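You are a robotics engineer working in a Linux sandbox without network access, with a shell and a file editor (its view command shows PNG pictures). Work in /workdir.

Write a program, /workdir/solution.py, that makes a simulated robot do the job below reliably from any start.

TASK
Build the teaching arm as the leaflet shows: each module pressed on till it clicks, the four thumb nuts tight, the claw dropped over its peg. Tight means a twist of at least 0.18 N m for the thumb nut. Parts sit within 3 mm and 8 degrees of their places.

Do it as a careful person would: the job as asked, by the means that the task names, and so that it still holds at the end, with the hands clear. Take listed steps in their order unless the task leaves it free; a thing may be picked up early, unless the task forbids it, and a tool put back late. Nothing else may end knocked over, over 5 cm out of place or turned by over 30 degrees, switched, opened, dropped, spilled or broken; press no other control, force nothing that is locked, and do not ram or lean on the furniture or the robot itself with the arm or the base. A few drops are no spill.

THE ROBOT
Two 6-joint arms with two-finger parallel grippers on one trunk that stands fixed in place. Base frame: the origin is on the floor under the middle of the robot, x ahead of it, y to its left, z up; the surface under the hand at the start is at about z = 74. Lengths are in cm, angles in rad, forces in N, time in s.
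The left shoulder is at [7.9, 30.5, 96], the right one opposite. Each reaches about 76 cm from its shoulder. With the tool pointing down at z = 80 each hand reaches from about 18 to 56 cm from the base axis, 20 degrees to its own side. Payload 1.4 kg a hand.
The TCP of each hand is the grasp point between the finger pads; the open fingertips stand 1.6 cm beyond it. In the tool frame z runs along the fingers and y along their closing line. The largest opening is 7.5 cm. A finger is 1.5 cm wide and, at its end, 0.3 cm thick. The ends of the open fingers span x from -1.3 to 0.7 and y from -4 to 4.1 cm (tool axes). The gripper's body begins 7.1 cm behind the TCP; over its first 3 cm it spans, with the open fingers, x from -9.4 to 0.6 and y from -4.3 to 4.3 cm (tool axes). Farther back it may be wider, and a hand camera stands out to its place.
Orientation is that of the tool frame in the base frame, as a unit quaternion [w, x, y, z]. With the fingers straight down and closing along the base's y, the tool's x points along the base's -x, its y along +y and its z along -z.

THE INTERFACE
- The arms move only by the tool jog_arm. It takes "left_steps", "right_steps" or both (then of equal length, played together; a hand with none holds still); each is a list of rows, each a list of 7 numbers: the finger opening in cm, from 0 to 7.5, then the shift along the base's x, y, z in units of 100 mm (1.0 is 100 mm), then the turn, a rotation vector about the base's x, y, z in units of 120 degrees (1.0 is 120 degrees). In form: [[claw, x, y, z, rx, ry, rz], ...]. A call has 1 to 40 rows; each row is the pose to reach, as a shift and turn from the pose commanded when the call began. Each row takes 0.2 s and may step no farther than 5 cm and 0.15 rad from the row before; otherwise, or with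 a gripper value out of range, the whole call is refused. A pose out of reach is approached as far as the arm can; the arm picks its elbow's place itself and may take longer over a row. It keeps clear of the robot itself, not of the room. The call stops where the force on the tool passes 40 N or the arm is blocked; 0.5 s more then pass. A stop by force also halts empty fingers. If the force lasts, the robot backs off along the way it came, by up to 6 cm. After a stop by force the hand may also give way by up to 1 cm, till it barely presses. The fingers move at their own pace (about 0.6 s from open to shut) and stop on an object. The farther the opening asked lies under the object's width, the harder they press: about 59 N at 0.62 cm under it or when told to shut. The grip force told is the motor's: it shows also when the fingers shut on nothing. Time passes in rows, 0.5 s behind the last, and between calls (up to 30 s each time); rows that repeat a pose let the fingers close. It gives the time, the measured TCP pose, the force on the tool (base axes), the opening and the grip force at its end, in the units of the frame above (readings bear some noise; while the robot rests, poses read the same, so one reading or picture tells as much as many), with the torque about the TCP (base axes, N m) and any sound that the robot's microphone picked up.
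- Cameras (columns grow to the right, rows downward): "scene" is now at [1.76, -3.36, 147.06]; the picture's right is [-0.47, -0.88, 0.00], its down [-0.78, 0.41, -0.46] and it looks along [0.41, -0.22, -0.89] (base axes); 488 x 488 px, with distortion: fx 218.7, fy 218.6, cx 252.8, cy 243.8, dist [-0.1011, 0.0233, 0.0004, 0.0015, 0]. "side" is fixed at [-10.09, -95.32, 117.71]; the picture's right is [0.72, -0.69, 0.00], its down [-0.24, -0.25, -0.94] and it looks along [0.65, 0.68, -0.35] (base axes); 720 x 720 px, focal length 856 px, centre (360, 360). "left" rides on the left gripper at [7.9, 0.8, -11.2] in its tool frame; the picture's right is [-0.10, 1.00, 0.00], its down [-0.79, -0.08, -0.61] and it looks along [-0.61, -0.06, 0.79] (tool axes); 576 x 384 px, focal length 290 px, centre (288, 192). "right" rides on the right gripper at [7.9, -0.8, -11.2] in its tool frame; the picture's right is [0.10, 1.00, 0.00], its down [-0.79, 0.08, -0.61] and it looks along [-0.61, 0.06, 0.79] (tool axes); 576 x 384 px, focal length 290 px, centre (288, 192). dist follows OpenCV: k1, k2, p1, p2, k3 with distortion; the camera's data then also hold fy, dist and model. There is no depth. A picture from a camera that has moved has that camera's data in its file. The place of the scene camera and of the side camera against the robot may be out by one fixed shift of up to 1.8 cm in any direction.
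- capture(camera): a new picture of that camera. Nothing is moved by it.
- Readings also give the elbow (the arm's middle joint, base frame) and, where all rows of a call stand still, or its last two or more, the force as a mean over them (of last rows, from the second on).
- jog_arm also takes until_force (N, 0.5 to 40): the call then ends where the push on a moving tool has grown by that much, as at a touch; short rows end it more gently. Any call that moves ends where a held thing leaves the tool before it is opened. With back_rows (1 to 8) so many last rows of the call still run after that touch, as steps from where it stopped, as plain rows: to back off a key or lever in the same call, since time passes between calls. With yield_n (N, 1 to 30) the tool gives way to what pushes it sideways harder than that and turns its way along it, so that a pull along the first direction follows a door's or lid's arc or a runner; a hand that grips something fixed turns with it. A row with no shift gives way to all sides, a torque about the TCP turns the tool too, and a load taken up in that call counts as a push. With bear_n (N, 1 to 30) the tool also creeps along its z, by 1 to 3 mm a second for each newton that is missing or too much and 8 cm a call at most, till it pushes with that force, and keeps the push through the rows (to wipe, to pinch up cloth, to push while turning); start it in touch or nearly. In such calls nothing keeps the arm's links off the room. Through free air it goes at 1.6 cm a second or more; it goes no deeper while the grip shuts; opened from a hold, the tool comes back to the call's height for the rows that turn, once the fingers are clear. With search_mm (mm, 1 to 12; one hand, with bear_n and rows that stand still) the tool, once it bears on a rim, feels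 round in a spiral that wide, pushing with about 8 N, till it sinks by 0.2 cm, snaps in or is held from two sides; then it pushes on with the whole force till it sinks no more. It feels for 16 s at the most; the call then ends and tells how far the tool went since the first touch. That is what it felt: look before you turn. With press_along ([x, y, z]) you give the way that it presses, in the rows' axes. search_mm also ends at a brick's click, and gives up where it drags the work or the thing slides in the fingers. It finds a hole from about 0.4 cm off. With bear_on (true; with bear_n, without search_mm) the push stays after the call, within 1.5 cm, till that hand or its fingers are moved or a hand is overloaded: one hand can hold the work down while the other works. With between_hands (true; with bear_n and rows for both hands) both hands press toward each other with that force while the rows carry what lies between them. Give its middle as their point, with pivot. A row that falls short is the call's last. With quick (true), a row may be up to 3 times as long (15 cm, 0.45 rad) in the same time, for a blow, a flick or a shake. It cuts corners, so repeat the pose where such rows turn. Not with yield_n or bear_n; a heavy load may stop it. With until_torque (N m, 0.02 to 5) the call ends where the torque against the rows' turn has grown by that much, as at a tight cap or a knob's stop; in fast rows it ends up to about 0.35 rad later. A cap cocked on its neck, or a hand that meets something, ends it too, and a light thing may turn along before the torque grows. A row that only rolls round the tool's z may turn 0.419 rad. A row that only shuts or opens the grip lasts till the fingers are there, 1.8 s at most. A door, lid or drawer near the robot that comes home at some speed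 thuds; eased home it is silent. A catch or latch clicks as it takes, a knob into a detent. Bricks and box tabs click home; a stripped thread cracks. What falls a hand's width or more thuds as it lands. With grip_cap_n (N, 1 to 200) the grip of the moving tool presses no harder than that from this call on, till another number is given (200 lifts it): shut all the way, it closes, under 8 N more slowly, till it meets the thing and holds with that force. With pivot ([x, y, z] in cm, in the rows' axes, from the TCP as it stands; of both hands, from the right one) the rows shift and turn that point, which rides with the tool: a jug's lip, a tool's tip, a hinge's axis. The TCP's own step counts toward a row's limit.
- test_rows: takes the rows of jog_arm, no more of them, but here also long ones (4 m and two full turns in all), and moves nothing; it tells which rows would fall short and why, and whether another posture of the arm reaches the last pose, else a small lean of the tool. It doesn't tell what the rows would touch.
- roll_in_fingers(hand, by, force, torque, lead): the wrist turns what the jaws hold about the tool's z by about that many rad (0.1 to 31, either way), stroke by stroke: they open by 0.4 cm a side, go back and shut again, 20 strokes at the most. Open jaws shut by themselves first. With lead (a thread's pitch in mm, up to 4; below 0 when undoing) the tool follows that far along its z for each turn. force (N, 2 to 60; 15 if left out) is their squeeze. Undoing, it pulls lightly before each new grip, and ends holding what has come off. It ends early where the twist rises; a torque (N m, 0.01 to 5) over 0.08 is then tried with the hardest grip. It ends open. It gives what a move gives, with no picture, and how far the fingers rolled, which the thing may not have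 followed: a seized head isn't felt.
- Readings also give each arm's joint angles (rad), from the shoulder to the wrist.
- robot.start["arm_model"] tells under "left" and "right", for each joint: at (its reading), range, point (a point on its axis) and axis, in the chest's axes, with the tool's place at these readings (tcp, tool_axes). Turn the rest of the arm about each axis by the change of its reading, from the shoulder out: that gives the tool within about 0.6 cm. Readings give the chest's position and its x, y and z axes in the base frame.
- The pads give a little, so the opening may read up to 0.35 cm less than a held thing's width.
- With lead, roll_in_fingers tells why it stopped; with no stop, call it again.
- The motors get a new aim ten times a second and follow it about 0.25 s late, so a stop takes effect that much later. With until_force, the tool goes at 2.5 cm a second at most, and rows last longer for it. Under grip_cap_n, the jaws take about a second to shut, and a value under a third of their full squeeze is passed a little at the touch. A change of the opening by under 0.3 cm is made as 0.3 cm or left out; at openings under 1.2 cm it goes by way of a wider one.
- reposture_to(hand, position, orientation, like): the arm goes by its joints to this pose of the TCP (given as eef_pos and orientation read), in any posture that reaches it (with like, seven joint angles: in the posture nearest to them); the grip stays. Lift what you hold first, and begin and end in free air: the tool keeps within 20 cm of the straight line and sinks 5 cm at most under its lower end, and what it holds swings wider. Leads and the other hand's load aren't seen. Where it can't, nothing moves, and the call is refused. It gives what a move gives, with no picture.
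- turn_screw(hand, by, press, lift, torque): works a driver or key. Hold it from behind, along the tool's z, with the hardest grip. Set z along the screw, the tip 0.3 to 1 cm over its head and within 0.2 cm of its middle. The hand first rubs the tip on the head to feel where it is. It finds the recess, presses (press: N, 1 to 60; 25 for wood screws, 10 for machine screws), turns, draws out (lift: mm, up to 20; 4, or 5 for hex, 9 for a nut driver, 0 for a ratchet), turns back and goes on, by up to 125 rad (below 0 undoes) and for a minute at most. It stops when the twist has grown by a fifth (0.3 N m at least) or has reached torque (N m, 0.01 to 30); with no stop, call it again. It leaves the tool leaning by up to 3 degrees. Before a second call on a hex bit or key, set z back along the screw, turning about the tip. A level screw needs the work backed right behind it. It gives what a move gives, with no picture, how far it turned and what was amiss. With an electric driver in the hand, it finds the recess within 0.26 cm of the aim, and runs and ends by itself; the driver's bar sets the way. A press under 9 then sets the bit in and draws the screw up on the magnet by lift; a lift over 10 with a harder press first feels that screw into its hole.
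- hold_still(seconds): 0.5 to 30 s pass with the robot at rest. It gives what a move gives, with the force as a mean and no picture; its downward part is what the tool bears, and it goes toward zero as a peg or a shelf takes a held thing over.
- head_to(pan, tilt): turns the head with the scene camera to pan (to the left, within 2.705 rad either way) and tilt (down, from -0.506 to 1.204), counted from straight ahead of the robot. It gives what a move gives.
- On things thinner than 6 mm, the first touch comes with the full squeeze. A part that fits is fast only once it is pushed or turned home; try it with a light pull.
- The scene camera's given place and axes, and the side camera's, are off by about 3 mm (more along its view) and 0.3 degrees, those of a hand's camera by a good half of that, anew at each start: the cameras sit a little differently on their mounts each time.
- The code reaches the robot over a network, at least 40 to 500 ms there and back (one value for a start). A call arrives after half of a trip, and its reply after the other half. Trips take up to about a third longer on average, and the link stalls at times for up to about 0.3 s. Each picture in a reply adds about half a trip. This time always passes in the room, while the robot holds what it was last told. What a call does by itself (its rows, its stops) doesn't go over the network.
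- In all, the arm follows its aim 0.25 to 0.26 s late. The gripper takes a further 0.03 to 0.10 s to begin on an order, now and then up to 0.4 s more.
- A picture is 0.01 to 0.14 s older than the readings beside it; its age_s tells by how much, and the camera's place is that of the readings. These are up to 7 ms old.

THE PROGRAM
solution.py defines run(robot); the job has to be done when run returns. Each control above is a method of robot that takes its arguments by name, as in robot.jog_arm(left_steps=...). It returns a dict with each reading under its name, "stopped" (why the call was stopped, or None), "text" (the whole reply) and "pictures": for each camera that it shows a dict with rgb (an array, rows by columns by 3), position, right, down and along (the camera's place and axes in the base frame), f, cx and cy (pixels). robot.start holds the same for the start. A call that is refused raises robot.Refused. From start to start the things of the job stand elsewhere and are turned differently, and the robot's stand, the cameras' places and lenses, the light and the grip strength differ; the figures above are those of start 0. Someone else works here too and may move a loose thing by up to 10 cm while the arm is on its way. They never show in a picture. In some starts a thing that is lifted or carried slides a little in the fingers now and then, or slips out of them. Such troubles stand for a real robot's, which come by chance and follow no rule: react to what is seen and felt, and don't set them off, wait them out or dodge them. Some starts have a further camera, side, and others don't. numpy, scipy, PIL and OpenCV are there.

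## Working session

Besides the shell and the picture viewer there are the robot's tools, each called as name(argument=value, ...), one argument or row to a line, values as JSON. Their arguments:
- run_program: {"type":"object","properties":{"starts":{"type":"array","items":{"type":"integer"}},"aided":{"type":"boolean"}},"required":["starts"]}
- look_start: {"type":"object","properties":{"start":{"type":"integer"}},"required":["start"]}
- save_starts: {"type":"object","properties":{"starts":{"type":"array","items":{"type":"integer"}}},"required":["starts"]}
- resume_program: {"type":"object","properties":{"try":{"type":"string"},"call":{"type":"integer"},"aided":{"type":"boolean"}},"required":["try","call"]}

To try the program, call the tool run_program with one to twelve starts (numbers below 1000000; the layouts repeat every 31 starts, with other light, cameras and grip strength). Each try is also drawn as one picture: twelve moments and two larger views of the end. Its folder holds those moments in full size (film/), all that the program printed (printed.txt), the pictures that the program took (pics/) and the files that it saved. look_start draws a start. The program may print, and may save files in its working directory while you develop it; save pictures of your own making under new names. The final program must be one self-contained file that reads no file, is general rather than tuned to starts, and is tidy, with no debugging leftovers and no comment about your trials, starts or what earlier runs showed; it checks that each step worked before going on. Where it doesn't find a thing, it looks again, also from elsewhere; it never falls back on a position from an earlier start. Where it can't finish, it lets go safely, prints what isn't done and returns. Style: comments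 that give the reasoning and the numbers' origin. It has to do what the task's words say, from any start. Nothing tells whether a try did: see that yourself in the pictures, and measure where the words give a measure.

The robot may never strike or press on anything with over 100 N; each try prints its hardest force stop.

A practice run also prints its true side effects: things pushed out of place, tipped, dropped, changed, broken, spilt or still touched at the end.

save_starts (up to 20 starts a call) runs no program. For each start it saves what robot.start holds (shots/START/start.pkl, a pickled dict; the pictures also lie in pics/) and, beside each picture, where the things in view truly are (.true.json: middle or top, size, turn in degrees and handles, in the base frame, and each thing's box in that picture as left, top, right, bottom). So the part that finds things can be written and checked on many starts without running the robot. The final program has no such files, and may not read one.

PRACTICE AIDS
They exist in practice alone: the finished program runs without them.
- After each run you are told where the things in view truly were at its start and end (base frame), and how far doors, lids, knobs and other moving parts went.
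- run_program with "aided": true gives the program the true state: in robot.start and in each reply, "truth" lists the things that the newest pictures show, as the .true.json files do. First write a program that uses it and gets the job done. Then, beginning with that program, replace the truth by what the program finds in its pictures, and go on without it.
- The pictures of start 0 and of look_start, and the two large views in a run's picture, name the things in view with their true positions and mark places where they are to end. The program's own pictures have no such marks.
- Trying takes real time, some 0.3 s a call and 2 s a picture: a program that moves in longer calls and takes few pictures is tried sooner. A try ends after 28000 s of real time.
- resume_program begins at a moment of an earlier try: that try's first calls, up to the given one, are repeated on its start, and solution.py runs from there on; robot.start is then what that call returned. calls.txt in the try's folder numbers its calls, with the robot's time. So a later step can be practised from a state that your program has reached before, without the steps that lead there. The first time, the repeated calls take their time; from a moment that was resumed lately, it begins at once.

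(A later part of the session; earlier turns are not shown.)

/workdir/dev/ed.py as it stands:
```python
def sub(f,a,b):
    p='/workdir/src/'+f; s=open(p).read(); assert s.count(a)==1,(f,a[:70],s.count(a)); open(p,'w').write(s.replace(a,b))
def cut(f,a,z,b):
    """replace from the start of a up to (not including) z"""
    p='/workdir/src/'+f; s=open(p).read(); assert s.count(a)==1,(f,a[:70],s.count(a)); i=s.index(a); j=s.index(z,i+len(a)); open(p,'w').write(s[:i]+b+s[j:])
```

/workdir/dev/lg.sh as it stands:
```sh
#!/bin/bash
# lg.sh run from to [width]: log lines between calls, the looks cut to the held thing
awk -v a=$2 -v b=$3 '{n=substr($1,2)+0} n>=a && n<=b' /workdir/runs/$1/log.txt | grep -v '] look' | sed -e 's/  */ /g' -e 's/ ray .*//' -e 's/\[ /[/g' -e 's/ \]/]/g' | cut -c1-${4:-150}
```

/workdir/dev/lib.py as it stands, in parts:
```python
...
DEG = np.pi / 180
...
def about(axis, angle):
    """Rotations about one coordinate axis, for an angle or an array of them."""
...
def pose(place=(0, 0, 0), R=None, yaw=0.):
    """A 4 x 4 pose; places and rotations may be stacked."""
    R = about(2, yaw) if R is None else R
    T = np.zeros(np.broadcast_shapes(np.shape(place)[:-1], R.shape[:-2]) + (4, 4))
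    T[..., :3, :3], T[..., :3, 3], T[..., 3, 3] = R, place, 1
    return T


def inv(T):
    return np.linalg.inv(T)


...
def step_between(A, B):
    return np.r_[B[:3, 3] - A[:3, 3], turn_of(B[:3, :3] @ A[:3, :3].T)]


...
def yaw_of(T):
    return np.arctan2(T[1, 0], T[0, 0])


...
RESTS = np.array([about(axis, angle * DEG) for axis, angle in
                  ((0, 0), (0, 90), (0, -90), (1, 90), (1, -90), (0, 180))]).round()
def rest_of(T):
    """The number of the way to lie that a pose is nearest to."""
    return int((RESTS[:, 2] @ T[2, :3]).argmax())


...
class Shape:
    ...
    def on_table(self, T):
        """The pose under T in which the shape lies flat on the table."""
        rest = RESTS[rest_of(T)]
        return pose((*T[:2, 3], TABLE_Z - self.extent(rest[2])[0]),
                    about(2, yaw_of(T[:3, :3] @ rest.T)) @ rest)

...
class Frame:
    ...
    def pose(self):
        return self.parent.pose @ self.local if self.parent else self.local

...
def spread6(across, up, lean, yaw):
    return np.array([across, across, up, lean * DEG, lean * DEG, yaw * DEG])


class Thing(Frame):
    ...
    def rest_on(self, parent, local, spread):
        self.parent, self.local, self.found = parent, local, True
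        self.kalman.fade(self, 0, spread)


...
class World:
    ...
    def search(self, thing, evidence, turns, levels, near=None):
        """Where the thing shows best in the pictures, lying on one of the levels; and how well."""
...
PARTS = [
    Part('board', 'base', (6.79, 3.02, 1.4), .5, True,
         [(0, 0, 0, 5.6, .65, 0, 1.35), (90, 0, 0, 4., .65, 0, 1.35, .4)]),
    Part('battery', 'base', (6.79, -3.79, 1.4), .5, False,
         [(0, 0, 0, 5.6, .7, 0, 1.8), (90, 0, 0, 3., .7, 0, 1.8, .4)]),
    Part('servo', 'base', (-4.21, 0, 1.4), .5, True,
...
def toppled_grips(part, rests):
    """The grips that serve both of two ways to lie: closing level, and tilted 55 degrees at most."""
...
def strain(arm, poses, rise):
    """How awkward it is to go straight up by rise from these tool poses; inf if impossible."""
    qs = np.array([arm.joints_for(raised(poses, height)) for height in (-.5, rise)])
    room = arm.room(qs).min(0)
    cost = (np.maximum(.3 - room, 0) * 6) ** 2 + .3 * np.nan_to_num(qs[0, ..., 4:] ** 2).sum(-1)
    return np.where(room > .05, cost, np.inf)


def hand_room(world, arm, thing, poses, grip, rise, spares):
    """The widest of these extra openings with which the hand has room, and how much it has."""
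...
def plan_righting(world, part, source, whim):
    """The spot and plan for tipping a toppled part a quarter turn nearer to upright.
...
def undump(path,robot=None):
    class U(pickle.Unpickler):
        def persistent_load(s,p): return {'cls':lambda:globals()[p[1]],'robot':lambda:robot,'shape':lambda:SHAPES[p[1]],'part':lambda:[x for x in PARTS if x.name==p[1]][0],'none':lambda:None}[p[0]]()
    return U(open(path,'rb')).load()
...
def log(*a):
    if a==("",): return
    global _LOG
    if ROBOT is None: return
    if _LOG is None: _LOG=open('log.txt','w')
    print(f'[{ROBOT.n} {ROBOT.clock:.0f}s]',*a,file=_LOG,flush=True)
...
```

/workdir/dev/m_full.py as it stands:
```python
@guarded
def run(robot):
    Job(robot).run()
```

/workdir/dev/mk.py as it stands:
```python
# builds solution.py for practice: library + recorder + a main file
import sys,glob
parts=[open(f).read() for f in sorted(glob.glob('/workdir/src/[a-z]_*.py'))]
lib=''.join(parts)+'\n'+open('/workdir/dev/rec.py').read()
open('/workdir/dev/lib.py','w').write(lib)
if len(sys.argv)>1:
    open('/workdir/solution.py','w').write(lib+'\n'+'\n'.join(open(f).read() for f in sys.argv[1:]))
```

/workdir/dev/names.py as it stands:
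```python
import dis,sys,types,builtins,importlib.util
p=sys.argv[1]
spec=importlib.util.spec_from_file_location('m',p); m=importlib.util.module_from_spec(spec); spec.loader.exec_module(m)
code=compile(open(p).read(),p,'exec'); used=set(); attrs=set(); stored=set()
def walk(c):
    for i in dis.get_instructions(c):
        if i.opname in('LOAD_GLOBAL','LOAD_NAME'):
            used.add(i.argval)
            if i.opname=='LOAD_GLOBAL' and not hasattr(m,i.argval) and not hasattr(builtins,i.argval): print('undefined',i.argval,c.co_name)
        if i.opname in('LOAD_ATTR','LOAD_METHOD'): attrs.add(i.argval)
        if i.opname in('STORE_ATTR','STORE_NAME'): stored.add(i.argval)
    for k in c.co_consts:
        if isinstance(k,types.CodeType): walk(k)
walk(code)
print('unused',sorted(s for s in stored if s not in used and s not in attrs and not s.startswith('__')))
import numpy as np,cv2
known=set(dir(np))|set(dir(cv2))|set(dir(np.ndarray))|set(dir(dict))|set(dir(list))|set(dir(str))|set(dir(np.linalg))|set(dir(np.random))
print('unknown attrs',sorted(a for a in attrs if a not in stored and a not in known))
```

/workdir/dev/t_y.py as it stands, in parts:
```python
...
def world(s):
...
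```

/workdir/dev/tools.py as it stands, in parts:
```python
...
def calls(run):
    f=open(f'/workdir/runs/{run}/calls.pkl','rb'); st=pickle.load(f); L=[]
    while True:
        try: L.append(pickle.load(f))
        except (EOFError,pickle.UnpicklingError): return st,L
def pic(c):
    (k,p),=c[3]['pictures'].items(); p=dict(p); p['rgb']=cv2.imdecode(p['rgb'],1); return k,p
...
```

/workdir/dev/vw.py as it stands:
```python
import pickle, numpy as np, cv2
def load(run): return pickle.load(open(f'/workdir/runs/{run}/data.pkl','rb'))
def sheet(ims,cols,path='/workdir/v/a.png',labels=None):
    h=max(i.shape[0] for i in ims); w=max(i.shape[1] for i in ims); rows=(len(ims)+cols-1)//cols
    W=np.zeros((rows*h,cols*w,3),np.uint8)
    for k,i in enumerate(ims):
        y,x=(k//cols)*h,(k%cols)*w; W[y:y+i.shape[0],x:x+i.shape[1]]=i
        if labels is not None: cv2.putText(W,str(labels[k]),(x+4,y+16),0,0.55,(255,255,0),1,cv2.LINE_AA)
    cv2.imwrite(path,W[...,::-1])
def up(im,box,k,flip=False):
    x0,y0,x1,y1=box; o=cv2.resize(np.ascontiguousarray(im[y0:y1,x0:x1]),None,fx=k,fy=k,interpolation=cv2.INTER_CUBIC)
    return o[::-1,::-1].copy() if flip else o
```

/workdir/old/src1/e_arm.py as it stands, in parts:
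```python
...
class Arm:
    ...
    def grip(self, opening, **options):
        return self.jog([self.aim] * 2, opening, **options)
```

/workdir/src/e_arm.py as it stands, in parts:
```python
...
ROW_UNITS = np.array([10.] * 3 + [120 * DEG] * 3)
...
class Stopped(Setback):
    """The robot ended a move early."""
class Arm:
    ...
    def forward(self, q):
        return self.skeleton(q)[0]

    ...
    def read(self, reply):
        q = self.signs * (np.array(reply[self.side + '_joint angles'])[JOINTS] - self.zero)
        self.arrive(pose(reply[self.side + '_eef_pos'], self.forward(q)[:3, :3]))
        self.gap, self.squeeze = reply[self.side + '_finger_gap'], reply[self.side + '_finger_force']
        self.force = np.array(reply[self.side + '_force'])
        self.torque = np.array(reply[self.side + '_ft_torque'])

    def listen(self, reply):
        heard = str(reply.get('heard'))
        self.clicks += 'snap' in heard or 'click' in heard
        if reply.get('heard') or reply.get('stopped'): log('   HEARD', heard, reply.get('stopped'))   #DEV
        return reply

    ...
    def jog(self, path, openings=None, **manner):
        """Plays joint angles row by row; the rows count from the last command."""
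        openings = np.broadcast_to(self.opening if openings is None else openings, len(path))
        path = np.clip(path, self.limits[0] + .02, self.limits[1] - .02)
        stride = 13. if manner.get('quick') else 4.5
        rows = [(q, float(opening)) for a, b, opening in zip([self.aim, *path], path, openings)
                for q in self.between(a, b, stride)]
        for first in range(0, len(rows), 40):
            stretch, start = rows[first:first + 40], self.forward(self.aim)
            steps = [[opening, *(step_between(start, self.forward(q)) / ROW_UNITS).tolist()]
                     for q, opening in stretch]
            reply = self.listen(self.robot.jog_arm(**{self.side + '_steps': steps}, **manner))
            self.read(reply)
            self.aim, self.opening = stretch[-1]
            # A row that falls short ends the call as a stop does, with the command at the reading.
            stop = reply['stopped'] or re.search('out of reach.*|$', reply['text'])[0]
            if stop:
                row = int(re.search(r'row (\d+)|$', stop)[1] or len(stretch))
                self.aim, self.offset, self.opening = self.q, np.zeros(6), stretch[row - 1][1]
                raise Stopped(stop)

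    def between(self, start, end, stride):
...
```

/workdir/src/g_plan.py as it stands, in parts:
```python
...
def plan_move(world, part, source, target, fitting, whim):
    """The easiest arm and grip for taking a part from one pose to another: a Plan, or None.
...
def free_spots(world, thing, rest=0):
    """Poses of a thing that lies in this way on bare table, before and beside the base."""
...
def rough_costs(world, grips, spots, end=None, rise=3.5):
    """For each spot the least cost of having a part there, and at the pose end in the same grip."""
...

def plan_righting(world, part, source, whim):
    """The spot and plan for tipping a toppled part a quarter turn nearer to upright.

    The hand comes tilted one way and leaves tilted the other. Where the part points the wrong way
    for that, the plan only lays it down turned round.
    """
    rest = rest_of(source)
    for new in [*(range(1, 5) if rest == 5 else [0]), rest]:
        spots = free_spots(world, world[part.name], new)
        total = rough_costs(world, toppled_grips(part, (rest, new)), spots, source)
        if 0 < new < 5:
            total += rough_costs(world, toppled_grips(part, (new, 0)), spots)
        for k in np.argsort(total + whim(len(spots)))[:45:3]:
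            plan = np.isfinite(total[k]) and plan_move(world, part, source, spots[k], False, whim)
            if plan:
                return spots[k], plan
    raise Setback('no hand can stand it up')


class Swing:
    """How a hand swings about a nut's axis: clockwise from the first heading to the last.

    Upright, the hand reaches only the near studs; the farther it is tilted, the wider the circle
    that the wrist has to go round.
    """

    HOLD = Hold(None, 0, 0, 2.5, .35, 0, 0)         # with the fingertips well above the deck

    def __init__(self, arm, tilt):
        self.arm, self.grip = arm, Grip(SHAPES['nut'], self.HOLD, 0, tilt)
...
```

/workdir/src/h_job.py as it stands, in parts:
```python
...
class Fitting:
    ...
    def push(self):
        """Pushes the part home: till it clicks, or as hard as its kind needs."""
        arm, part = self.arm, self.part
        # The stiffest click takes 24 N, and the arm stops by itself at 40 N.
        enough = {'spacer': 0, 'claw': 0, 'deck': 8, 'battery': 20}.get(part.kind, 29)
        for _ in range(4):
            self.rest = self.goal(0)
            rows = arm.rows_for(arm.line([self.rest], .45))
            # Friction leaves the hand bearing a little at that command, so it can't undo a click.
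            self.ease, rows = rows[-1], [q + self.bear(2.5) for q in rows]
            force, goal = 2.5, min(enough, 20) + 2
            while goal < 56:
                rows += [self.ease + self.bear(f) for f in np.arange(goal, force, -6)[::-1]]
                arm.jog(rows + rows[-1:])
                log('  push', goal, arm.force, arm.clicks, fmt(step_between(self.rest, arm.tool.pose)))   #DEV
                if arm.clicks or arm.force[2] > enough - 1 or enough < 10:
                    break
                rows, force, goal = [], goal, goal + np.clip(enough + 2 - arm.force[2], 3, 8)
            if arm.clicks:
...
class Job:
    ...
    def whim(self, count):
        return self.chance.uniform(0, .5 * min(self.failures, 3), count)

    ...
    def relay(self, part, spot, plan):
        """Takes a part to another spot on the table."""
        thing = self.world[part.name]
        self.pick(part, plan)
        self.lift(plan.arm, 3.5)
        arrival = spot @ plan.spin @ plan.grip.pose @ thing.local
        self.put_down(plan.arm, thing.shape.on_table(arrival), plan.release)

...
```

```bash
cd /workdir; bash dev/lg.sh 027_start103 425 475 230
```

```text
[425 721s] nut 0.13 F [-9.2 -3.6 0.3] off (-0.07 -0.02 0.29|0.3 0.2 -0.1) base [50.62 -5.07] -89.5 offset [-0.14 -0.01 -0.2 0.24 -0.23 -0.01]
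[426 726s] turned tq [0.02 0.05 0.06] grip 23.7 2.39 F [-8. -5.2 0.2] off (-0.09 0.11 0.07|-0.3 -0.1 0.7)
[428 729s] nut 0.11 F [-2.9 -0.5 -0.4] off (0.03 0.01 0.10|-0.2 -0.1 0.1) base [50.63 -5.09] -89.5 offset [0.02 0.14 -0.2 0.08 0.06 -0.01]
[429 734s] turned tq [-0.07 0.12 0.07] grip 24.8 2.44 F [-6.8 -4.8 1.8] off (-0.12 0.15 -0.09|0.1 0.0 0.8)
[431 737s] nut 0.08 F [-9.1 -3. 0.6] off (0.06 0.01 0.08|-0.0 -0.1 0.2) base [50.62 -5.11] -89.6 offset [0.04 0.02 0.16 -0.19 0.07 0.11]
[432 741s] turned tq [0.22 -0.05 0.03] grip 29.8 2.46 F [-7.5 -6. -0.2] off (-0.23 0.26 -0.29|-0.0 0.3 0.1)
[434 744s] nut 0.05 F [-9. -2.3 0.5] off (-0.09 -0.04 0.03|-0.6 0.2 -0.2) base [50.62 -5.09] -89.6 offset [0.1 -0.02 0.25 -0.22 0.18 0.23]
[435 749s] turned tq [-0.01 0.05 0.31] grip 24.5 2.44 F [-7.4 -6.1 0.1] off (-0.16 0.16 -0.16|-0.2 0.2 1.7)
[437 752s] nut 0.02 F [-7.3 -2.6 1.5] off (-0.05 0.02 0.04|-0.4 -0.4 0.3) base [50.63 -5.07] -89.4 offset [0.04 -0.17 0.57 -0.55 0.02 0.06]
[438 754s] turned tq [0. 0.05 0.29] grip 28.5 2.39 F [6.9 3.5 0.6] off (0.09 0.23 0.04|0.1 -0.6 1.0)
[440 756s] prove 40 [0. 0.29 0.36 0.43] 29.2
[441 758s] SETBACK nut 2 out of reach, approached as far as the arm can: row 1 (row 1: the arm can't take that pose from this posture; short by 0.0 cm and 0.052 rad) | fit:2453 tighten:2437 run:2162 let_go:1846 jog:1017
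[442 760s] ===== strokes nut 2 right tilt 25 sweep 110 secs 151
[444 761s] nut 0.00 F [0.2 0.1 -2.9] off (-2.11 -0.97 3.42|-0.6 -0.0 -0.2) base [50.64 -5.08] -89.5 offset [0.01 1.01 -2.2 0.93 -0.11 -0.12]
[448 766s] nut 0.01 F [-8.6 -2.4 0.1] off (-0.11 -0.03 0.00|0.1 0.1 0.1) base [50.63 -5.08] -89.5 offset [-0. 1.37 -2.53 1.16 -0.27 -0.24]
[449 769s] HEARD None stopped in row 6 (right hand): the torque grew by the amount asked; the commanded pose is now the measured one
[449 769s] stopped at 24 tq [0.11 0.02 -0.08] grip 25.7 2.44 F [-7. -4.7 -2.6]
[451 771s] nut 0.01 F [-0.6 -1.1 -0.8] off (-0.11 -0.13 -0.22|-0.6 -0.2 1.8) base [50.62 -5.04] -89.4 offset [0. 0. 0. 0. 0. 0.]
[452 773s] turned tq [0.06 0.01 0.11] grip 29.3 2.42 F [-2.3 -2.1 0.6] off (0.36 0.20 0.24|0.3 -0.9 1.1)
[455 776s] prove 40 [0. 0.11 0.14 0.39 0.38] 30.1
[456 777s] SETBACK nut 2 out of reach, approached as far as the arm can: row 1 (row 1: the arm can't take that pose from this posture; short by 0.0 cm and 0.052 rad) | fit:2453 tighten:2437 run:2162 let_go:1846 jog:1017
[456 777s] ===== strokes nut 2 right tilt 25 sweep 110 secs 151
[458 779s] nut 0.00 F [6.4 4.8 -1.2] off (-1.98 -0.80 3.43|-0.2 -0.4 -0.3) base [50.64 -5.08] -89.5 offset [0.02 1.05 -2.75 1.55 -0.06 -0.18]
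[462 784s] nut 0.01 F [-8.9 -2.7 0.2] off (-0.18 -0.05 -0.08|-0.0 0.0 -0.3) base [50.63 -5.09] -89.6 offset [0. 1.35 -2.47 1.11 -0.13 -0.08]
[463 789s] HEARD None stopped in row 11 (right hand): the held thing left the tool; the commanded pose is now the measured one
[463 789s] stopped at -56 tq [0.01 0. -0.01] grip 2.2 2.04 F [-5.6 -5.3 -1.]
[465 791s] nut 0.01 F [-1.7 -1.2 0.] off (-0.23 0.10 -0.08|-0.5 0.4 0.1) base [50.64 -5.07] -89.4 offset [0. 0. 0. 0. 0. 0.]
[466 794s] turned tq [0.04 0.06 0.2] grip 29.4 2.42 F [1.5 0.7 0.] off (0.05 0.24 0.10|-0.1 -0.3 0.7)
[469 797s] prove 40 [0. 0.2 0.2 0.33 0.45] 29.8
[471 800s] nut 0.01 F [7. 3.7 -0.9] off (-1.54 -0.28 2.84|-1.2 0.4 2.7) base [50.62 -5.04] -89.6 offset [-0.11 -0.22 0.39 -0.54 -0.04 -0.12]
[472 804s] END []
[472 804s] real 1454 cpu 57
```

```bash
cd /workdir/dev; cat > t_oor.py <<'E'
from tools import *
import re
for run in sorted(os.listdir('/workdir/runs')):
    if not re.match(r'02[5-7]_',run): continue
    try: st,L=calls(run)
    except Exception as e: continue
    for i,c in enumerate(L):
        t=c[3].get('text','')
        if 'out of reach' in t:
            k=[k for k in c[2] if k.endswith('_steps')][0]; side=k[:-6]
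            rows=np.array(c[2][k]); prev=[x for x in L[:i] if x[1]=='jog_arm' and k in x[2]][-1]
            print(run,c[0],side,len(rows),{a:b for a,b in c[2].items() if a!=k},re.search('out of reach.*',t)[0][45:220])
            print('    rows',rows[:2].round(3).tolist(),'prev open',prev[2][k][-1][0],'dq',(np.array(c[3][side+'_joint angles'])-prev[3][side+'_joint angles'])/DEG, 'tq',prev[3][side+'_ft_torque'],'dt',c[3]['clock']-prev[3]['clock'], 'gap',c[3][side+'_finger_gap'])
E
python t_oor.py
```

```text
026_start1023 55 right 36 {'quick': False} n: row 1 (row 1: joint 4 at its end (1 is at the shoulder); short by 1.0 cm and 0.017 rad)
    rows [[3.8, 0.035, -0.011, 0.084, 0.003, -0.004, 0.007], [3.8, 0.051, -0.003, 0.191, 0.003, -0.004, 0.007]] prev open 3.4 dq [ 0.06 -0.11  0.    0.4   0.11  0.    0.  ] tq [0.01, -0.03, 0.04] dt 1.8999999999999915 gap 3.82
026_start72 555 right 13 {'quick': True} n: row 1 (row 1: the arm can't take that pose from this posture; short by 0.0 cm and 0.052 rad)
    rows [[4.4, 0.0, 0.0, 0.0, 0.0, 0.0, 0.0], [4.4, 0.051, 0.05, -0.032, 0.007, -0.015, 0.161]] prev open 2.123046875 dq [ 0.11  0.06  0.    0.   -0.23 -0.11  0.4 ] tq [-0.01, 0.01, 0.13] dt 1.5 gap 4.37
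026_start72 557 right 40 {'quick': False} n: row 4 (row 4: joint 6 at its end (1 is at the shoulder); short by 0.5 cm and 0.157 rad)
    rows [[4.4, -0.032, -0.064, 0.001, -0.007, 0.004, -0.068], [4.4, -0.069, -0.122, 0.004, -0.013, 0.009, -0.136]] prev open 4.4 dq [-2.01 -5.96  0.   11.   -1.66  0.34 21.6 ] tq [0.07, -0.04, 0.04] dt 2.2999999999999545 gap 4.37
026_start72 558 right 40 {'quick': False} n: row 30 (row 30: joint 6 at its end (1 is at the shoulder); short by 0.4 cm and 0.087 rad)
    rows [[4.4, -0.038, 0.05, 0.003, 0.005, 0.0, 0.067], [4.4, -0.082, 0.094, 0.006, 0.01, 0.001, 0.134]] prev open 4.4 dq [   2.46  -11.4     0.     18.45   -3.44   -6.93 -233.71] tq [0.06, -0.03, 0.04] dt 6.7000000000000455 gap 4.37
026_start72 559 right 22 {'quick': False} n: row 1 (row 1: joint 6 at its end (1 is at the shoulder); short by 0.5 cm and 0.14 rad)
    rows [[4.4, -0.001, 0.063, 0.0, 0.005, 0.0, 0.067], [4.4, -0.01, 0.125, 0.001, 0.01, 0.0, 0.134]] prev open 4.4 dq [ 0.23  0.    0.   -0.17  0.23  0.23 -0.92] tq [0.04, -0.03, -0.06] dt 0.7999999999999545 gap 4.37
027_start103 441 right 8 {} n: row 1 (row 1: the arm can't take that pose from this posture; short by 0.0 cm and 0.052 rad)
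    rows [[4.4, 0.0, 0.0, 0.0, 0.0, 0.0, 0.0], [4.4, 0.0, 0.0, 0.0, 0.0, 0.0, 0.0]] prev open 1.9637254901960786 dq [0.   0.   0.   0.   0.   0.06 0.34] tq [0.03, -0.06, 0.43] dt 1.3999999999999773 gap 4.41
027_start103 456 right 8 {} n: row 1 (row 1: the arm can't take that pose from this posture; short by 0.0 cm and 0.052 rad)
    rows [[4.4, 0.0, 0.0, 0.0, 0.0, 0.0, 0.0], [4.4, 0.0, 0.0, 0.0, 0.0, 0.0, 0.0]] prev open 1.9637254901960786 dq [-0.11 -0.11  0.    0.   -0.11  0.    0.29] tq [0.04, -0.07, 0.38] dt 1.400000000000091 gap 4.42
```

```bash
cd /workdir; grep -n '#####\|righting' runs/027_start1010/log.txt | cut -c1-150; echo; grep -n '#####\|righting' runs/027_start1026/log.txt | cut -c1-170; echo;  grep -n '#####\|righting' runs/027_start1016/log.txt | cut -c1-170
```

```text
31:[29 47s] ##### drop spacer 2 [45.95 19.12 83.18] lean 21
93:[52 93s] ##### found spacer 2 3 [46.85 18.99 74.61]
94:[52 93s] ===== righting spacer 2 3 3 115
106:[66 120s] ===== righting spacer 2 3 3 110
117:[79 138s] ===== righting spacer 2 3 3 110
128:[92 156s] ===== righting spacer 2 3 3 110
139:[105 173s] ##### done spacer 2 3
147:[115 204s] ##### drop battery [ 36.38 -31.46  80.43] lean 35
158:[124 223s] ##### found battery 0 [ 36.48 -30.46  74.  ]
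159:[124 223s] ##### done battery 0
167:[133 248s] ##### drop board [37.19 -9.38 79.65] lean 22
178:[142 264s] ##### found board 0 [ 38.86 -11.99  74.01]
179:[142 264s] ##### done board 0
187:[151 288s] ##### drop elbow [36.73 -1.31 79.94] lean 17
201:[161 310s] ##### found elbow 1 [ 29.21 -11.81  75.25]
202:[161 310s] ===== righting elbow 1 0 55
214:[176 346s] ##### done elbow 0
222:[184 366s] ##### drop radio [37.   -0.67 80.68] lean 0
233:[193 382s] ##### found radio 0 [37.16 -0.78 74.03]
234:[193 382s] ##### done radio 0

31:[28 50s] ##### drop head [36.78 10.61 83.12] lean 18
46:[37 66s] ##### found head 3 [32.96 10.15 75.88]
47:[37 66s] ===== righting head 3 0 55
54:[39 75s] ##### SETBACK head the head is not where it was | drop_test:2576 relay:2354 pick:2281 confirm:1173
62:[47 98s] ##### drop servo [38.03  1.41 83.2 ] lean 27
76:[56 115s] ##### found servo 1 [44.93  6.15 74.89]
77:[56 115s] ===== righting servo 1 0 -35
89:[70 148s] ##### done servo 0
97:[78 165s] ##### drop spacer 1 [36.65 13.64 83.77] lean 8
245:[143 299s] ##### found spacer 1 2 [ 48.9  -17.24  74.7 ]
246:[143 299s] ##### SETBACK spacer 1 no hand can stand it up | drop_test:2575 plan_righting:1759
254:[153 338s] ##### drop radio [36.4  -5.06 82.49] lean 38
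277:[167 369s] ##### found radio 3 [27.36 10.27 74.78]
278:[167 369s] ===== righting radio 3 3 -75
290:[181 394s] ===== righting radio 3 0 -40
301:[195 426s] ##### done radio 0
309:[203 444s] ##### drop nut 1 [36.92 14.03 80.69] lean 10
320:[212 459s] ##### found nut 1 0 [37.31 14.23 74.01]
321:[212 459s] ##### done nut 1 0
329:[221 484s] ##### drop claw [ 36.21 -12.14  81.28] lean 13
340:[230 503s] ##### found claw 0 [ 35.23 -12.06  74.02]
341:[230 503s] ##### done claw 0

31:[28 47s] ##### drop spacer 2 [36.03 29.55 82.15] lean 29
77:[45 78s] ##### found spacer 2 1 [37.37 27.87 74.66]
78:[45 78s] ===== righting spacer 2 1 0 55
90:[59 107s] ##### done spacer 2 0
98:[68 134s] ##### drop battery [ 37.33 -35.89  82.09] lean 22
112:[77 149s] ##### found battery 2 [ 37.5  -35.06  75.55]
113:[77 149s] ===== righting battery 2 2 95
124:[90 175s] ===== righting battery 2 0 50
142:[106 210s] ##### done battery 0
150:[115 240s] ##### drop board [ 37.86 -36.01  84.05] lean 33
164:[124 257s] ##### found board 0 [ 43.6  -36.02  74.02]
165:[124 257s] ##### done board 0
173:[132 279s] ##### drop forearm [ 36.79 -26.63  83.96] lean 13
265:[167 350s] ##### found forearm 0 [ 36.2  -14.41  74.04]
266:[167 350s] ##### done forearm 0
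274:[177 377s] ##### drop elbow [37.18 29.63 82.91] lean 31
288:[186 393s] ##### found elbow 1 [33.62 33.07 75.21]
289:[186 393s] ===== righting elbow 1 1 -85
301:[200 423s] ===== righting elbow 1 0 -50
313:[214 455s] ##### done elbow 0
318:[217 469s] ##### SETBACK radio the radio is not where it was | drop_test:2563 pick:2281 confirm:1173
```

```bash
cd /workdir; bash dev/lg.sh 027_start1010 29 105 170; cat dev/ovs.py
```

```text
[29 47s] ##### drop spacer 2 [45.95 19.12 83.18] lean 21
[30 49s] SEEK spacer 2 [46.02 19.13 74.01]
[32 51s] guess spacer 2 0.5 [48.17 18.91 74.01] 0 -84
[32 51s] find spacer 2 [(0, 12.2), (1, 14.4), (2, 14.4), (3, 14.4), (3, 14.4), (5, 11.7)]
[32 51s] guess spacer 2 0.0 [46.93 19.09 74.63] 2 -103
[32 51s] guess spacer 2 0.0 [50.59 18.23 74.64] 1 -103
[34 55s] guess spacer 2 0.51 [48.46 18.16 74.01] 0 -102
[34 55s] find spacer 2 [(0, 10.4), (2, 15.0), (1, 15.0), (3, 15.1), (3, 15.0), (5, 9.9)]
[34 55s] guess spacer 2 0.0 [46.9 19.22 74.66] 3 167
[34 55s] guess spacer 2 0.0 [46.87 19.09 74.66] 3 169
[36 59s] guess spacer 2 0.48 [48.42 19.31 74.01] 0 -81
[36 59s] find spacer 2 [(0, 8.6), (1, 15.1), (2, 15.1), (3, 15.0), (3, 15.0), (5, 8.3)]
[36 59s] guess spacer 2 0.0 [50.5 18.24 74.67] 1 -101
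[36 59s] guess spacer 2 0.0 [46.81 18.98 74.67] 2 -101
[38 63s] guess spacer 2 0.49 [48.45 18.88 74.01] 0 -84
[38 63s] find spacer 2 [(0, 10.9), (1, 15.3), (2, 15.3), (4, 15.2), (3, 15.3), (5, 10.4)]
[38 63s] guess spacer 2 0.0 [46.87 19.02 74.66] 3 169
[38 63s] guess spacer 2 0.0 [46.88 19.02 74.66] 2 -102
[40 66s] guess spacer 2 0.0 [48.25 18.84 74.01] 0 -88
[40 66s] find spacer 2 [(0, 14.4), (1, 13.8), (2, 13.8), (3, 13.8), (3, 13.7), (5, 13.8)]
[40 66s] guess spacer 2 0.0 [48.32 18.72 74.01] 0 -74
[40 66s] guess spacer 2 0.0 [48.32 18.72 77.79] 5 -74
[43 73s] guess spacer 2 0.0 [47.51 19.52 74.01] 0 -89
[43 73s] find spacer 2 [(0, 9.7), (2, 12.4), (1, 12.4), (4, 12.4), (4, 12.4), (5, 9.4)]
[43 73s] guess spacer 2 0.15 [30.28 16.03 74.69] 1 -49
[43 73s] guess spacer 2 0.15 [27.45 13.54 74.69] 2 -49
[46 82s] guess spacer 2 0.47 [48.67 18.97 74.01] 0 -80
[46 82s] find spacer 2 [(0, 9.2), (1, 12.7), (2, 12.7), (4, 12.5), (4, 12.6), (5, 8.8)]
[46 82s] guess spacer 2 0.62 [51.67 18.04 74.64] 1 -101
[52 93s] find spacer 2 [(0, 19.7), (1, 45.4), (1, 45.4), (4, 45.5), (3, 45.6), (5, 18.9)]
[52 93s] guess spacer 2 0.73 [46.85 18.99 74.61] 3 -11
[52 93s] ##### found spacer 2 3 [46.85 18.99 74.61]
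[52 93s] ===== righting spacer 2 3 3 115
[54 98s] approach (2.28 -0.29 -3.77|-0.4 -1.2 0.5) moved (-0.01 0.02 0.02|-0.0 -0.1 -0.2)
[56 100s] approach (0.68 -0.11 -2.29|0.1 0.7 -0.0) moved (-0.02 0.03 0.04|-0.1 -0.2 -0.2)
[57 103s] gripped 1.25 51.8 [-4.4 0.6 1.7] (-0.02 0.11 0.05|0.2 -0.1 0.1)
[59 105s] lifted (-0.01 0.03 -0.01|-1.4 0.4 0.7) 0.7 1.25
[63 116s] down -0.1 [-1. 1.7 4.] 1.1
[64 117s] down -0.4 [-3.9 8. 9.3] 1.1
[66 120s] ===== righting spacer 2 3 3 110
[68 123s] approach (1.36 -0.51 -4.58|0.6 0.8 0.2) moved (0.01 0.01 0.00|-0.0 -0.0 -0.2)
[70 125s] approach (0.70 -0.38 -2.04|-0.3 0.1 0.2) moved (0.01 0.01 0.00|-0.0 -0.0 -0.1)
[71 128s] gripped 1.25 52.2 [2.7 -5.4 2.5] (0.01 -0.15 0.13|-0.1 -0.2 0.3)
[73 130s] lifted (-0.09 0.02 -0.07|0.1 -0.1 0.0) 0.76 1.25
[77 135s] down -0.1 [-5.6 8.8 5.8] 1.9
[79 138s] ===== righting spacer 2 3 3 110
[81 141s] approach (1.69 -1.09 -3.92|-0.6 -0.7 0.1) moved (0.00 0.00 -0.00|-0.0 -0.0 -0.0)
[83 143s] approach (0.73 -0.11 -2.51|0.4 0.1 0.6) moved (0.00 0.01 0.00|-0.0 -0.0 0.1)
[84 146s] gripped 1.25 52.7 [-4.2 6.2 1.2] (0.00 -0.01 0.01|0.1 0.1 -0.2)
[86 147s] lifted (-0.08 0.02 -0.06|0.1 -0.1 0.0) 0.75 1.25
[90 153s] down -0.1 [2.8 -3.8 7.8] 2.5
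[92 156s] ===== righting spacer 2 3 3 110
[94 158s] approach (1.46 -0.82 -3.85|-0.3 -0.3 0.1) moved (-0.00 0.01 -0.00|-0.0 -0.0 -0.1)
[96 160s] approach (0.76 -0.36 -2.52|0.1 0.0 0.1) moved (0.00 0.01 -0.00|-0.0 -0.0 -0.1)
[97 163s] gripped 1.25 52.1 [-5.1 7.3 1.8] (0.00 0.00 0.03|0.2 0.0 0.1)
[99 165s] lifted (-0.12 0.01 -0.09|0.1 -0.1 0.0) 0.76 1.25
[103 170s] down -0.1 [2. -5.1 7.5] 2.4
[105 173s] ##### done spacer 2 3
import sys,cv2,numpy as np
from vw import sheet
# usage: ovs.py cols w h scale run:call ...   crop about the TCP in the (flipped, 2x) overlays
cols,w,h,k=int(sys.argv[1]),int(sys.argv[2]),int(sys.argv[3]),float(sys.argv[4]); ims=[];lab=[]; run=None
for a in sys.argv[5:]:
    if ':' in a: run,a=a.split(':')
    im=cv2.imread(f'/workdir/runs/{run}/ov/{a}.jpg')[...,::-1]; cy=min(430,768-h//2) if h<768 else 384
    ims.append(cv2.resize(im[max(0,cy-h//2):cy+h//2,576-w//2:576+w//2],None,fx=k,fy=k,interpolation=cv2.INTER_AREA)); lab.append(run[-7:]+':'+a)
sheet(ims,cols,labels=lab)
```

```bash
cd /workdir/dev; python mk.py; ls ../runs/027_start1010/*.pkl; cat > t_r.py <<'E'
from tools import *
job=undump(glob.glob('/workdir/runs/027_start1010/j*dropspa2.pkl')[0]); world=job.world
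part=[p for p in PARTS if p.name=='spacer 2'][0]; thing=world[part.name]
for yaw in range(0,360,30):
    T=thing.shape.on_table(pose((46.85,18.99,74.6),about(2,yaw*DEG)@RESTS[3])); thing.rest_on(None,T,spread6(.1,.1,1,1))
    g=toppled_grips(part,(3,0))
    out=[]
    for arm in world.arms:
        s=strain(arm,T@g[1],3.5); 
        out.append([(round(x.tilt/DEG),round(x.heading/DEG),round(float(c),1),round(float(hand_room(world,arm,thing,[T@x.pose],x,3.5,(2.4,1.6,1.1))[1]),2)) for x,c in zip(g[0],s) if np.isfinite(c)])
    t=time.time()
    try: spot,plan=plan_righting(world,part,T,job.whim); r=(rest_of(spot),plan.arm.side,round(plan.grip.tilt/DEG),spot[:2,3],round(yaw_of(spot@inv(pose(R=RESTS[rest_of(spot)])))/DEG))
    except Setback as e: r=e
    print(yaw,r,round(time.time()-t,1),out)
E
python t_r.py
```

```text
../runs/027_start1010/calls.pkl
../runs/027_start1010/j116_dropbaty.pkl
../runs/027_start1010/j134_dropboad.pkl
../runs/027_start1010/j152_dropelbw.pkl
../runs/027_start1010/j185_droprado.pkl
../runs/027_start1010/j30_dropspa2.pkl
0 (3, 'left', 110, array([ 31.37, -15.79]), -30) 0.1 [[], []]
30 (3, 'left', 110, array([ 31.37, -15.79]), -30) 0.1 [[], []]
60 (3, 'left', 80, array([31.37, 18.33]), 30) 0.6 [[], [(55, 0, 2.1, -0.06)]]
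90 (0, 'left', -45, array([ 33.  , -16.73]), -60) 0.1 [[], [(35, 0, 0.7, -1.43), (40, 0, 0.7, -0.82), (45, 0, 0.7, -0.88), (50, 0, 0.7, -0.92), (55, 0, 0.7, -0.79), (-55, 180, 0.9, 0.24), (-50, 180, 0.9, 0.25), (-45, 180, 1.0, 0.26), (-40, 180, 1.1, -0.11), (-35, 180, 1.2, -0.33)]]
120 (0, 'left', -55, array([33.  , 19.27]), -150) 0.1 [[], [(-55, 180, 0.3, 0.24), (-50, 180, 0.3, -0.76), (-45, 180, 0.4, -1.73), (-40, 180, 0.4, -2.03), (-35, 180, 0.4, -1.94)]]
150 (0, 'left', -40, array([33.  , 19.27]), -150) 0.1 [[], [(-55, 180, 0.0, 0.24), (-50, 180, 0.0, 0.25), (-45, 180, 0.0, 0.26), (-40, 180, 0.0, 0.23), (-35, 180, 0.1, -0.22)]]
180 (0, 'left', -40, array([33.  , 19.27]), -150) 0.1 [[(-40, 180, 1.2, 0.27), (-35, 180, 0.5, -0.22)], [(-55, 180, 0.0, 0.24), (-50, 180, 0.0, 0.25), (-45, 180, 0.0, 0.26), (-40, 180, 0.0, 0.27), (-35, 180, 0.0, -0.22)]]
210 (0, 'right', -40, array([ 33.  , -32.73]), 120) 0.1 [[(-55, 180, 0.1, 0.24), (-50, 180, 0.0, 0.25), (-45, 180, 0.0, 0.26), (-40, 180, 0.1, 0.27), (-35, 180, 0.1, -0.22)], [(-55, 180, 0.3, 0.24), (-50, 180, 0.3, 0.25), (-45, 180, 0.3, 0.26), (-40, 180, 0.4, 0.27), (-35, 180, 0.4, -0.22)]]
240 (0, 'right', -45, array([ 33.  , -32.73]), 120) 0.1 [[(-55, 180, 0.0, 0.24), (-50, 180, 0.0, 0.25), (-45, 180, 0.0, 0.26), (-40, 180, 0.0, 0.09), (-35, 180, 0.0, -0.28)], [(35, 0, 0.7, -2.08), (40, 0, 0.7, -2.06), (45, 0, 0.7, -2.15), (50, 0, 0.7, -1.99), (55, 0, 0.7, -1.21), (-55, 180, 0.8, 0.24), (-50, 180, 0.9, 0.25), (-45, 180, 0.9, 0.26), (-40, 180, 1.0, 0.09), (-35, 180, 1.1, -0.28)]]
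270 (3, 'left', 75, array([33.94, 20.9 ]), -120) 1.9 [[(-50, 180, 0.9, -0.76), (-45, 180, 0.3, -2.01), (-40, 180, 0.3, -2.22), (-35, 180, 0.3, -2.22)], [(55, 0, 2.5, -1.1)]]
300 (3, 'left', 110, array([ 31.37, -15.79]), -30) 0.1 [[], []]
330 (3, 'left', 110, array([ 31.37, -15.79]), -30) 0.1 [[], []]
```

```bash
cd /workdir/dev; cp -r ../src ../old/src_027; cat > e1.py <<'E'
from ed import *
cut('g_plan.py','def plan_righting(','\n\nclass Swing:','''def plan_righting(world, part, source, whim, may_turn=True):
    """The spot and plan for tipping a toppled part a quarter turn nearer to upright, or None.

    The hand comes tilted one way and leaves tilted the other. Where the part points the wrong way
    for that, the plan only lays it down turned round, on a spot from which it can go on.
    """
    rest = rest_of(source)
    for new in [*(range(1, 5) if rest == 5 else [0])] + may_turn * [rest]:
        spots = free_spots(world, world[part.name], new)
        total = rough_costs(world, toppled_grips(part, (rest, new)), spots, source)
        if 0 < new < 5:
            total += rough_costs(world, toppled_grips(part, (new, 0)), spots)
        for k in np.argsort(total + whim(len(spots)))[:200:7]:
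            plan = np.isfinite(total[k]) and plan_move(world, part, source, spots[k], False, whim)
            if plan and (not new or plan_righting(world, part, spots[k], whim, False)):
                return spots[k], plan
    return None
''')
sub('h_job.py','''        for _ in range(4):
            if rest_of(thing.pose):
                log('===== righting', part.name, rest_of(thing.pose))   #DEV
                self.relay(part, *plan_righting(world, part, thing.pose, self.whim))
''','''        for _ in range(4):
            righting = rest_of(thing.pose) and plan_righting(world, part, thing.pose, self.whim)
            if righting:
                log('===== righting', part.name, rest_of(thing.pose), rest_of(righting[0]))   #DEV
                self.relay(part, *righting)
''')
sub('e_arm.py','''        for first in range(0, len(rows), 40):
            stretch, start = rows[first:first + 40], self.forward(self.aim)
            steps = [[opening, *(step_between(start, self.forward(q)) / ROW_UNITS).tolist()]
                     for q, opening in stretch]
            reply = self.listen(self.robot.jog_arm(**{self.side + '_steps': steps}, **manner))
            self.read(reply)
            self.aim, self.opening = stretch[-1]
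            # A row that falls short ends the call as a stop does, with the command at the reading.
            stop = reply['stopped'] or re.search('out of reach.*|$', reply['text'])[0]
            if stop:
                row = int(re.search(r'row (\\d+)|$', stop)[1] or len(stretch))
                self.aim, self.offset, self.opening = self.q, np.zeros(6), stretch[row - 1][1]
                raise Stopped(stop)
''','''        start = self.forward(self.aim)
        steps = [[opening, *(step_between(start, self.forward(q)) / ROW_UNITS).tolist()]
                 for q, opening in rows[:40]]
        reply = self.listen(self.robot.jog_arm(**{self.side + '_steps': steps}, **manner))
        self.read(reply)
        # A row that falls short ends the call as a stop does, with the command at the reading.
        stop = reply['stopped'] or re.search('out of reach.*|$', reply['text'])[0]
        done = int(re.search(r'row (\\d+)|$', stop)[1] or len(steps))
        self.aim, self.opening = rows[done - 1]
        if stop:
            self.aim, self.offset = self.q, np.zeros(6)
            # Opening a grip that is wound up counts as falling short, but only in angle.
            if 'short by 0.0 cm' not in stop:
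                raise Stopped(stop)
        if rows[done:]:
            self.jog(*zip(*rows[done:]), **manner)
''')
E
python e1.py; python mk.py; cat > t_r.py <<'E'
from tools import *
rng=np.random.default_rng(int(sys.argv[1]))
for run in ['027_start1010','027_start1026','027_start1016']:
  job=undump(sorted(glob.glob(f'/workdir/runs/{run}/j*drop*.pkl'),key=os.path.getmtime)[0]); world=job.world
  for part in PARTS:
    if part.name[-1] in '234' or part.kind=='deck': continue
    thing=world[part.name]; keep=(thing.parent,thing.local,thing.found); out=[]
    for trial in range(3):
        rest=rng.integers(1,6); spots=free_spots(world,thing,rest); T=spots[rng.integers(len(spots))]; T=thing.shape.on_table(pose(T[:3,3],about(2,rng.uniform(0,.5))@T[:3,:3]))
        seq=[int(rest)]; t=time.time()
        for _ in range(4):
            thing.rest_on(None,T,spread6(.1,.1,1,1))
            r=plan_righting(world,part,T,job.whim)
            if not r: seq.append('X'); break
            T=r[0]@r[1].spin; seq.append(rest_of(T))
            if not seq[-1]: break
        out.append(''.join(map(str,seq))+'(%.0fs)'%(time.time()-t))
    thing.parent,thing.local,thing.found=keep
    print(part.name,*out,end=' | ',flush=True)
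  print()
E
timeout 550 python t_r.py 0
```

```text
board 510(0s) 220(0s) 110(0s) | battery 330(1s) 40(0s) 20(0s) | servo 220(0s) 40(0s) 10(0s) | radio 10(0s) 30(0s) 10(0s) | spacer 1 20(0s) 330(1s) 220(1s) | nut 1 5540(7s) 530(3s) 520(1s) | disc 330(0s) 10(0s) 40(0s) | shoulder 40(0s) 40(0s) 20(0s) | upper 10(0s) 30(0s) 40(0s) | elbow 40(0s) 510(0s) 440(2s) | forearm 30(0s) 510(0s) 520(0s) | head 510(0s) 110(0s) 30(0s) | claw 30(0s) 10(0s) 510(0s) | 
board 40(0s) 510(0s) 30(0s) | battery 10(0s) 40(0s) 10(0s) | servo 520(0s) 510(0s) 10(1s) | radio 20(0s) 20(0s) 220(2s) | spacer 1 510(0s) 530(2s) 40(0s) | nut 1 40(0s) 10(0s) 520(0s) | disc 10(0s) 520(0s) 30(0s) | shoulder 440(1s) 520(0s) 40(0s) | upper 20(0s) 10(0s) 510(0s) | elbow 440(0s) 30(0s) 30(0s) | forearm 40(0s) 10(0s) 10(0s) | head 520(1s) 510(0s) 440(1s) | claw 10(0s) 110(1s) 30(0s) | 
board 40(0s) 110(0s) 30(0s) | battery 220(2s) 40(0s) 510(0s) | servo 40(0s) 40(0s) 440(0s) | radio 220(0s) 20(0s) 30(0s) | spacer 1 440(0s) 330(4s) 10(0s) | nut 1 40(0s) 30(0s) 40(0s) | disc 40(0s) 30(0s) 30(0s) | shoulder 440(0s) 510(1s) 20(0s) | upper 40(0s) 520(0s) 30(0s) | elbow 20(0s) 510(0s) 220(1s) | forearm 510(0s) 30(0s) 510(0s) | head 30(0s) 220(0s) 510(0s) | claw 20(0s) 10(0s) 440(0s) | 
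```

```bash
cd /workdir; bash dev/lg.sh 027_start1026 78 145 130 | grep -v 'guess.* 0.0 ' | awk 'NR<14 || NR>60'
```

```text
[78 165s] ##### drop spacer 1 [36.65 13.64 83.77] lean 8
[79 166s] SEEK spacer 1 [36.72 13.5 74.01]
[81 168s] guess spacer 1 0.23 [33.92 10.96 74.01] 0 -113
[81 168s] find spacer 1 [(0, 11.4), (2, 15.1), (1, 15.1), (3, 15.1), (3, 15.0), (5, 10.9)]
[81 168s] guess spacer 1 0.61 [32.28 11.18 74.64] 3 163
[87 180s] find spacer 1 [(0, 34.3), (1, 43.7), (2, 43.7), (3, 43.9), (3, 43.6), (5, 33.0)]
[87 180s] guess spacer 1 0.39 [33.18 12.21 74.69] 3 -156
[87 180s] guess spacer 1 0.4 [33.54 12.4 74.69] 2 -164
[89 185s] find spacer 1 [(0, 10.9), (1, 15.5), (1, 15.4), (3, 15.4), (3, 15.3), (5, 10.5)]
[91 190s] find spacer 1 [(0, 11.9), (1, 15.0), (2, 15.0), (3, 14.8), (3, 15.0), (5, 11.4)]
[93 194s] find spacer 1 [(0, 11.7), (2, 15.1), (1, 15.1), (3, 15.1), (4, 15.2), (5, 11.3)]
[95 197s] find spacer 1 [(0, 7.8), (1, 13.0), (2, 13.0), (3, 12.8), (3, 13.0), (5, 7.5)]
[95 197s] guess spacer 1 0.5 [55.32 -23.24 74.67] 2 87
```

```bash
cd /workdir; bash dev/lg.sh 027_start1026 78 145 130 | grep -v 'guess.* 0.0 ' | tail -12; cd dev; cat > t_p.py <<'E'
from tools import *
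st,L=calls(sys.argv[1]); ims=[]
for n in sys.argv[2:]:
    ims.append(pic(L[int(n)-1])[1]['rgb'][::-1,::-1].copy())
sheet(ims,3,labels=sys.argv[2:])
E
python t_p.py 027_start1026 81 83 85 87 89 91
```

```text
[123 258s] guess spacer 1 0.44 [32.6 10.75 74.69] 2 -64
[125 262s] find spacer 1 [(0, 4.8), (2, 13.7), (1, 13.7), (3, 13.8), (3, 13.5), (5, 4.6)]
[127 265s] find spacer 1 [(0, 4.5), (2, 12.2), (2, 12.2), (3, 12.0), (4, 12.1), (5, 3.7)]
[127 265s] guess spacer 1 0.61 [59.22 9.2 74.62] 2 -91
[134 281s] find spacer 1 [(2, 16.3), (2, 16.3), (3, 16.7), (4, 16.3)]
[137 287s] find spacer 1 [(0, 5.4), (2, 11.1), (2, 11.1), (4, 11.2), (3, 11.5), (5, 5.2)]
[137 287s] guess spacer 1 0.52 [52.45 -17.75 74.77] 3 176
[143 299s] find spacer 1 [(0, 8.7), (2, 23.8), (1, 23.8), (4, 23.2), (3, 23.2), (5, 8.3)]
[143 299s] guess spacer 1 0.52 [48.9 -17.24 74.7] 2 -93
[143 299s] ##### found spacer 1 2 [48.9 -17.24 74.7]
[143 299s] ##### SETBACK spacer 1 no hand can stand it up | drop_test:2575 plan_righting:1759
[145 311s] approach (0.19 0.68 -4.15|0.2 -0.4 -0.9) moved (-0.00 0.00 -0.00|0.0 0.0 0.0)
```

View /workdir/v/a.png

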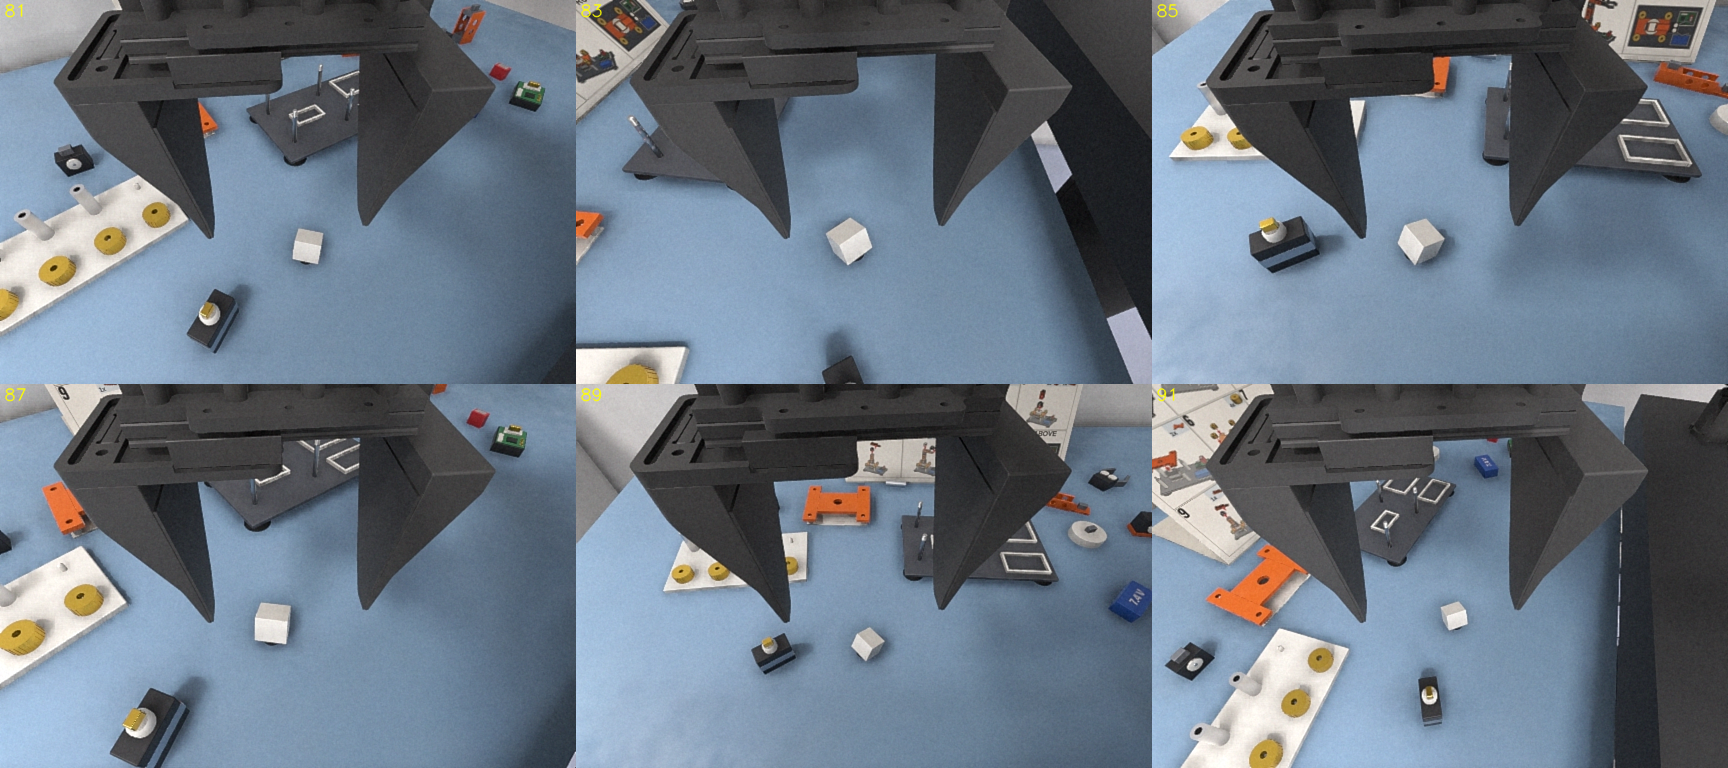

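```bash
cd /workdir/dev; python mk.py m_full.py; python names.py /workdir/solution.py
```

```text
unused ['blame', 'io', 'merit', 'persistent_id', 'persistent_load', 'spread', 'undump']
unknown attrs ['Pickler', 'Unpickler', '__traceback__', '_getframe', 'cache', 'closing', 'co_name', 'equations', 'extract_tb', 'f_code', 'flush', 'format_exc', 'groupby', 'jog_arm', 'lineno', 'makedirs', 'namedtuple', 'process_time', 'product', 'release', 'spare', 'spin', 'top', 'x', 'y']
```

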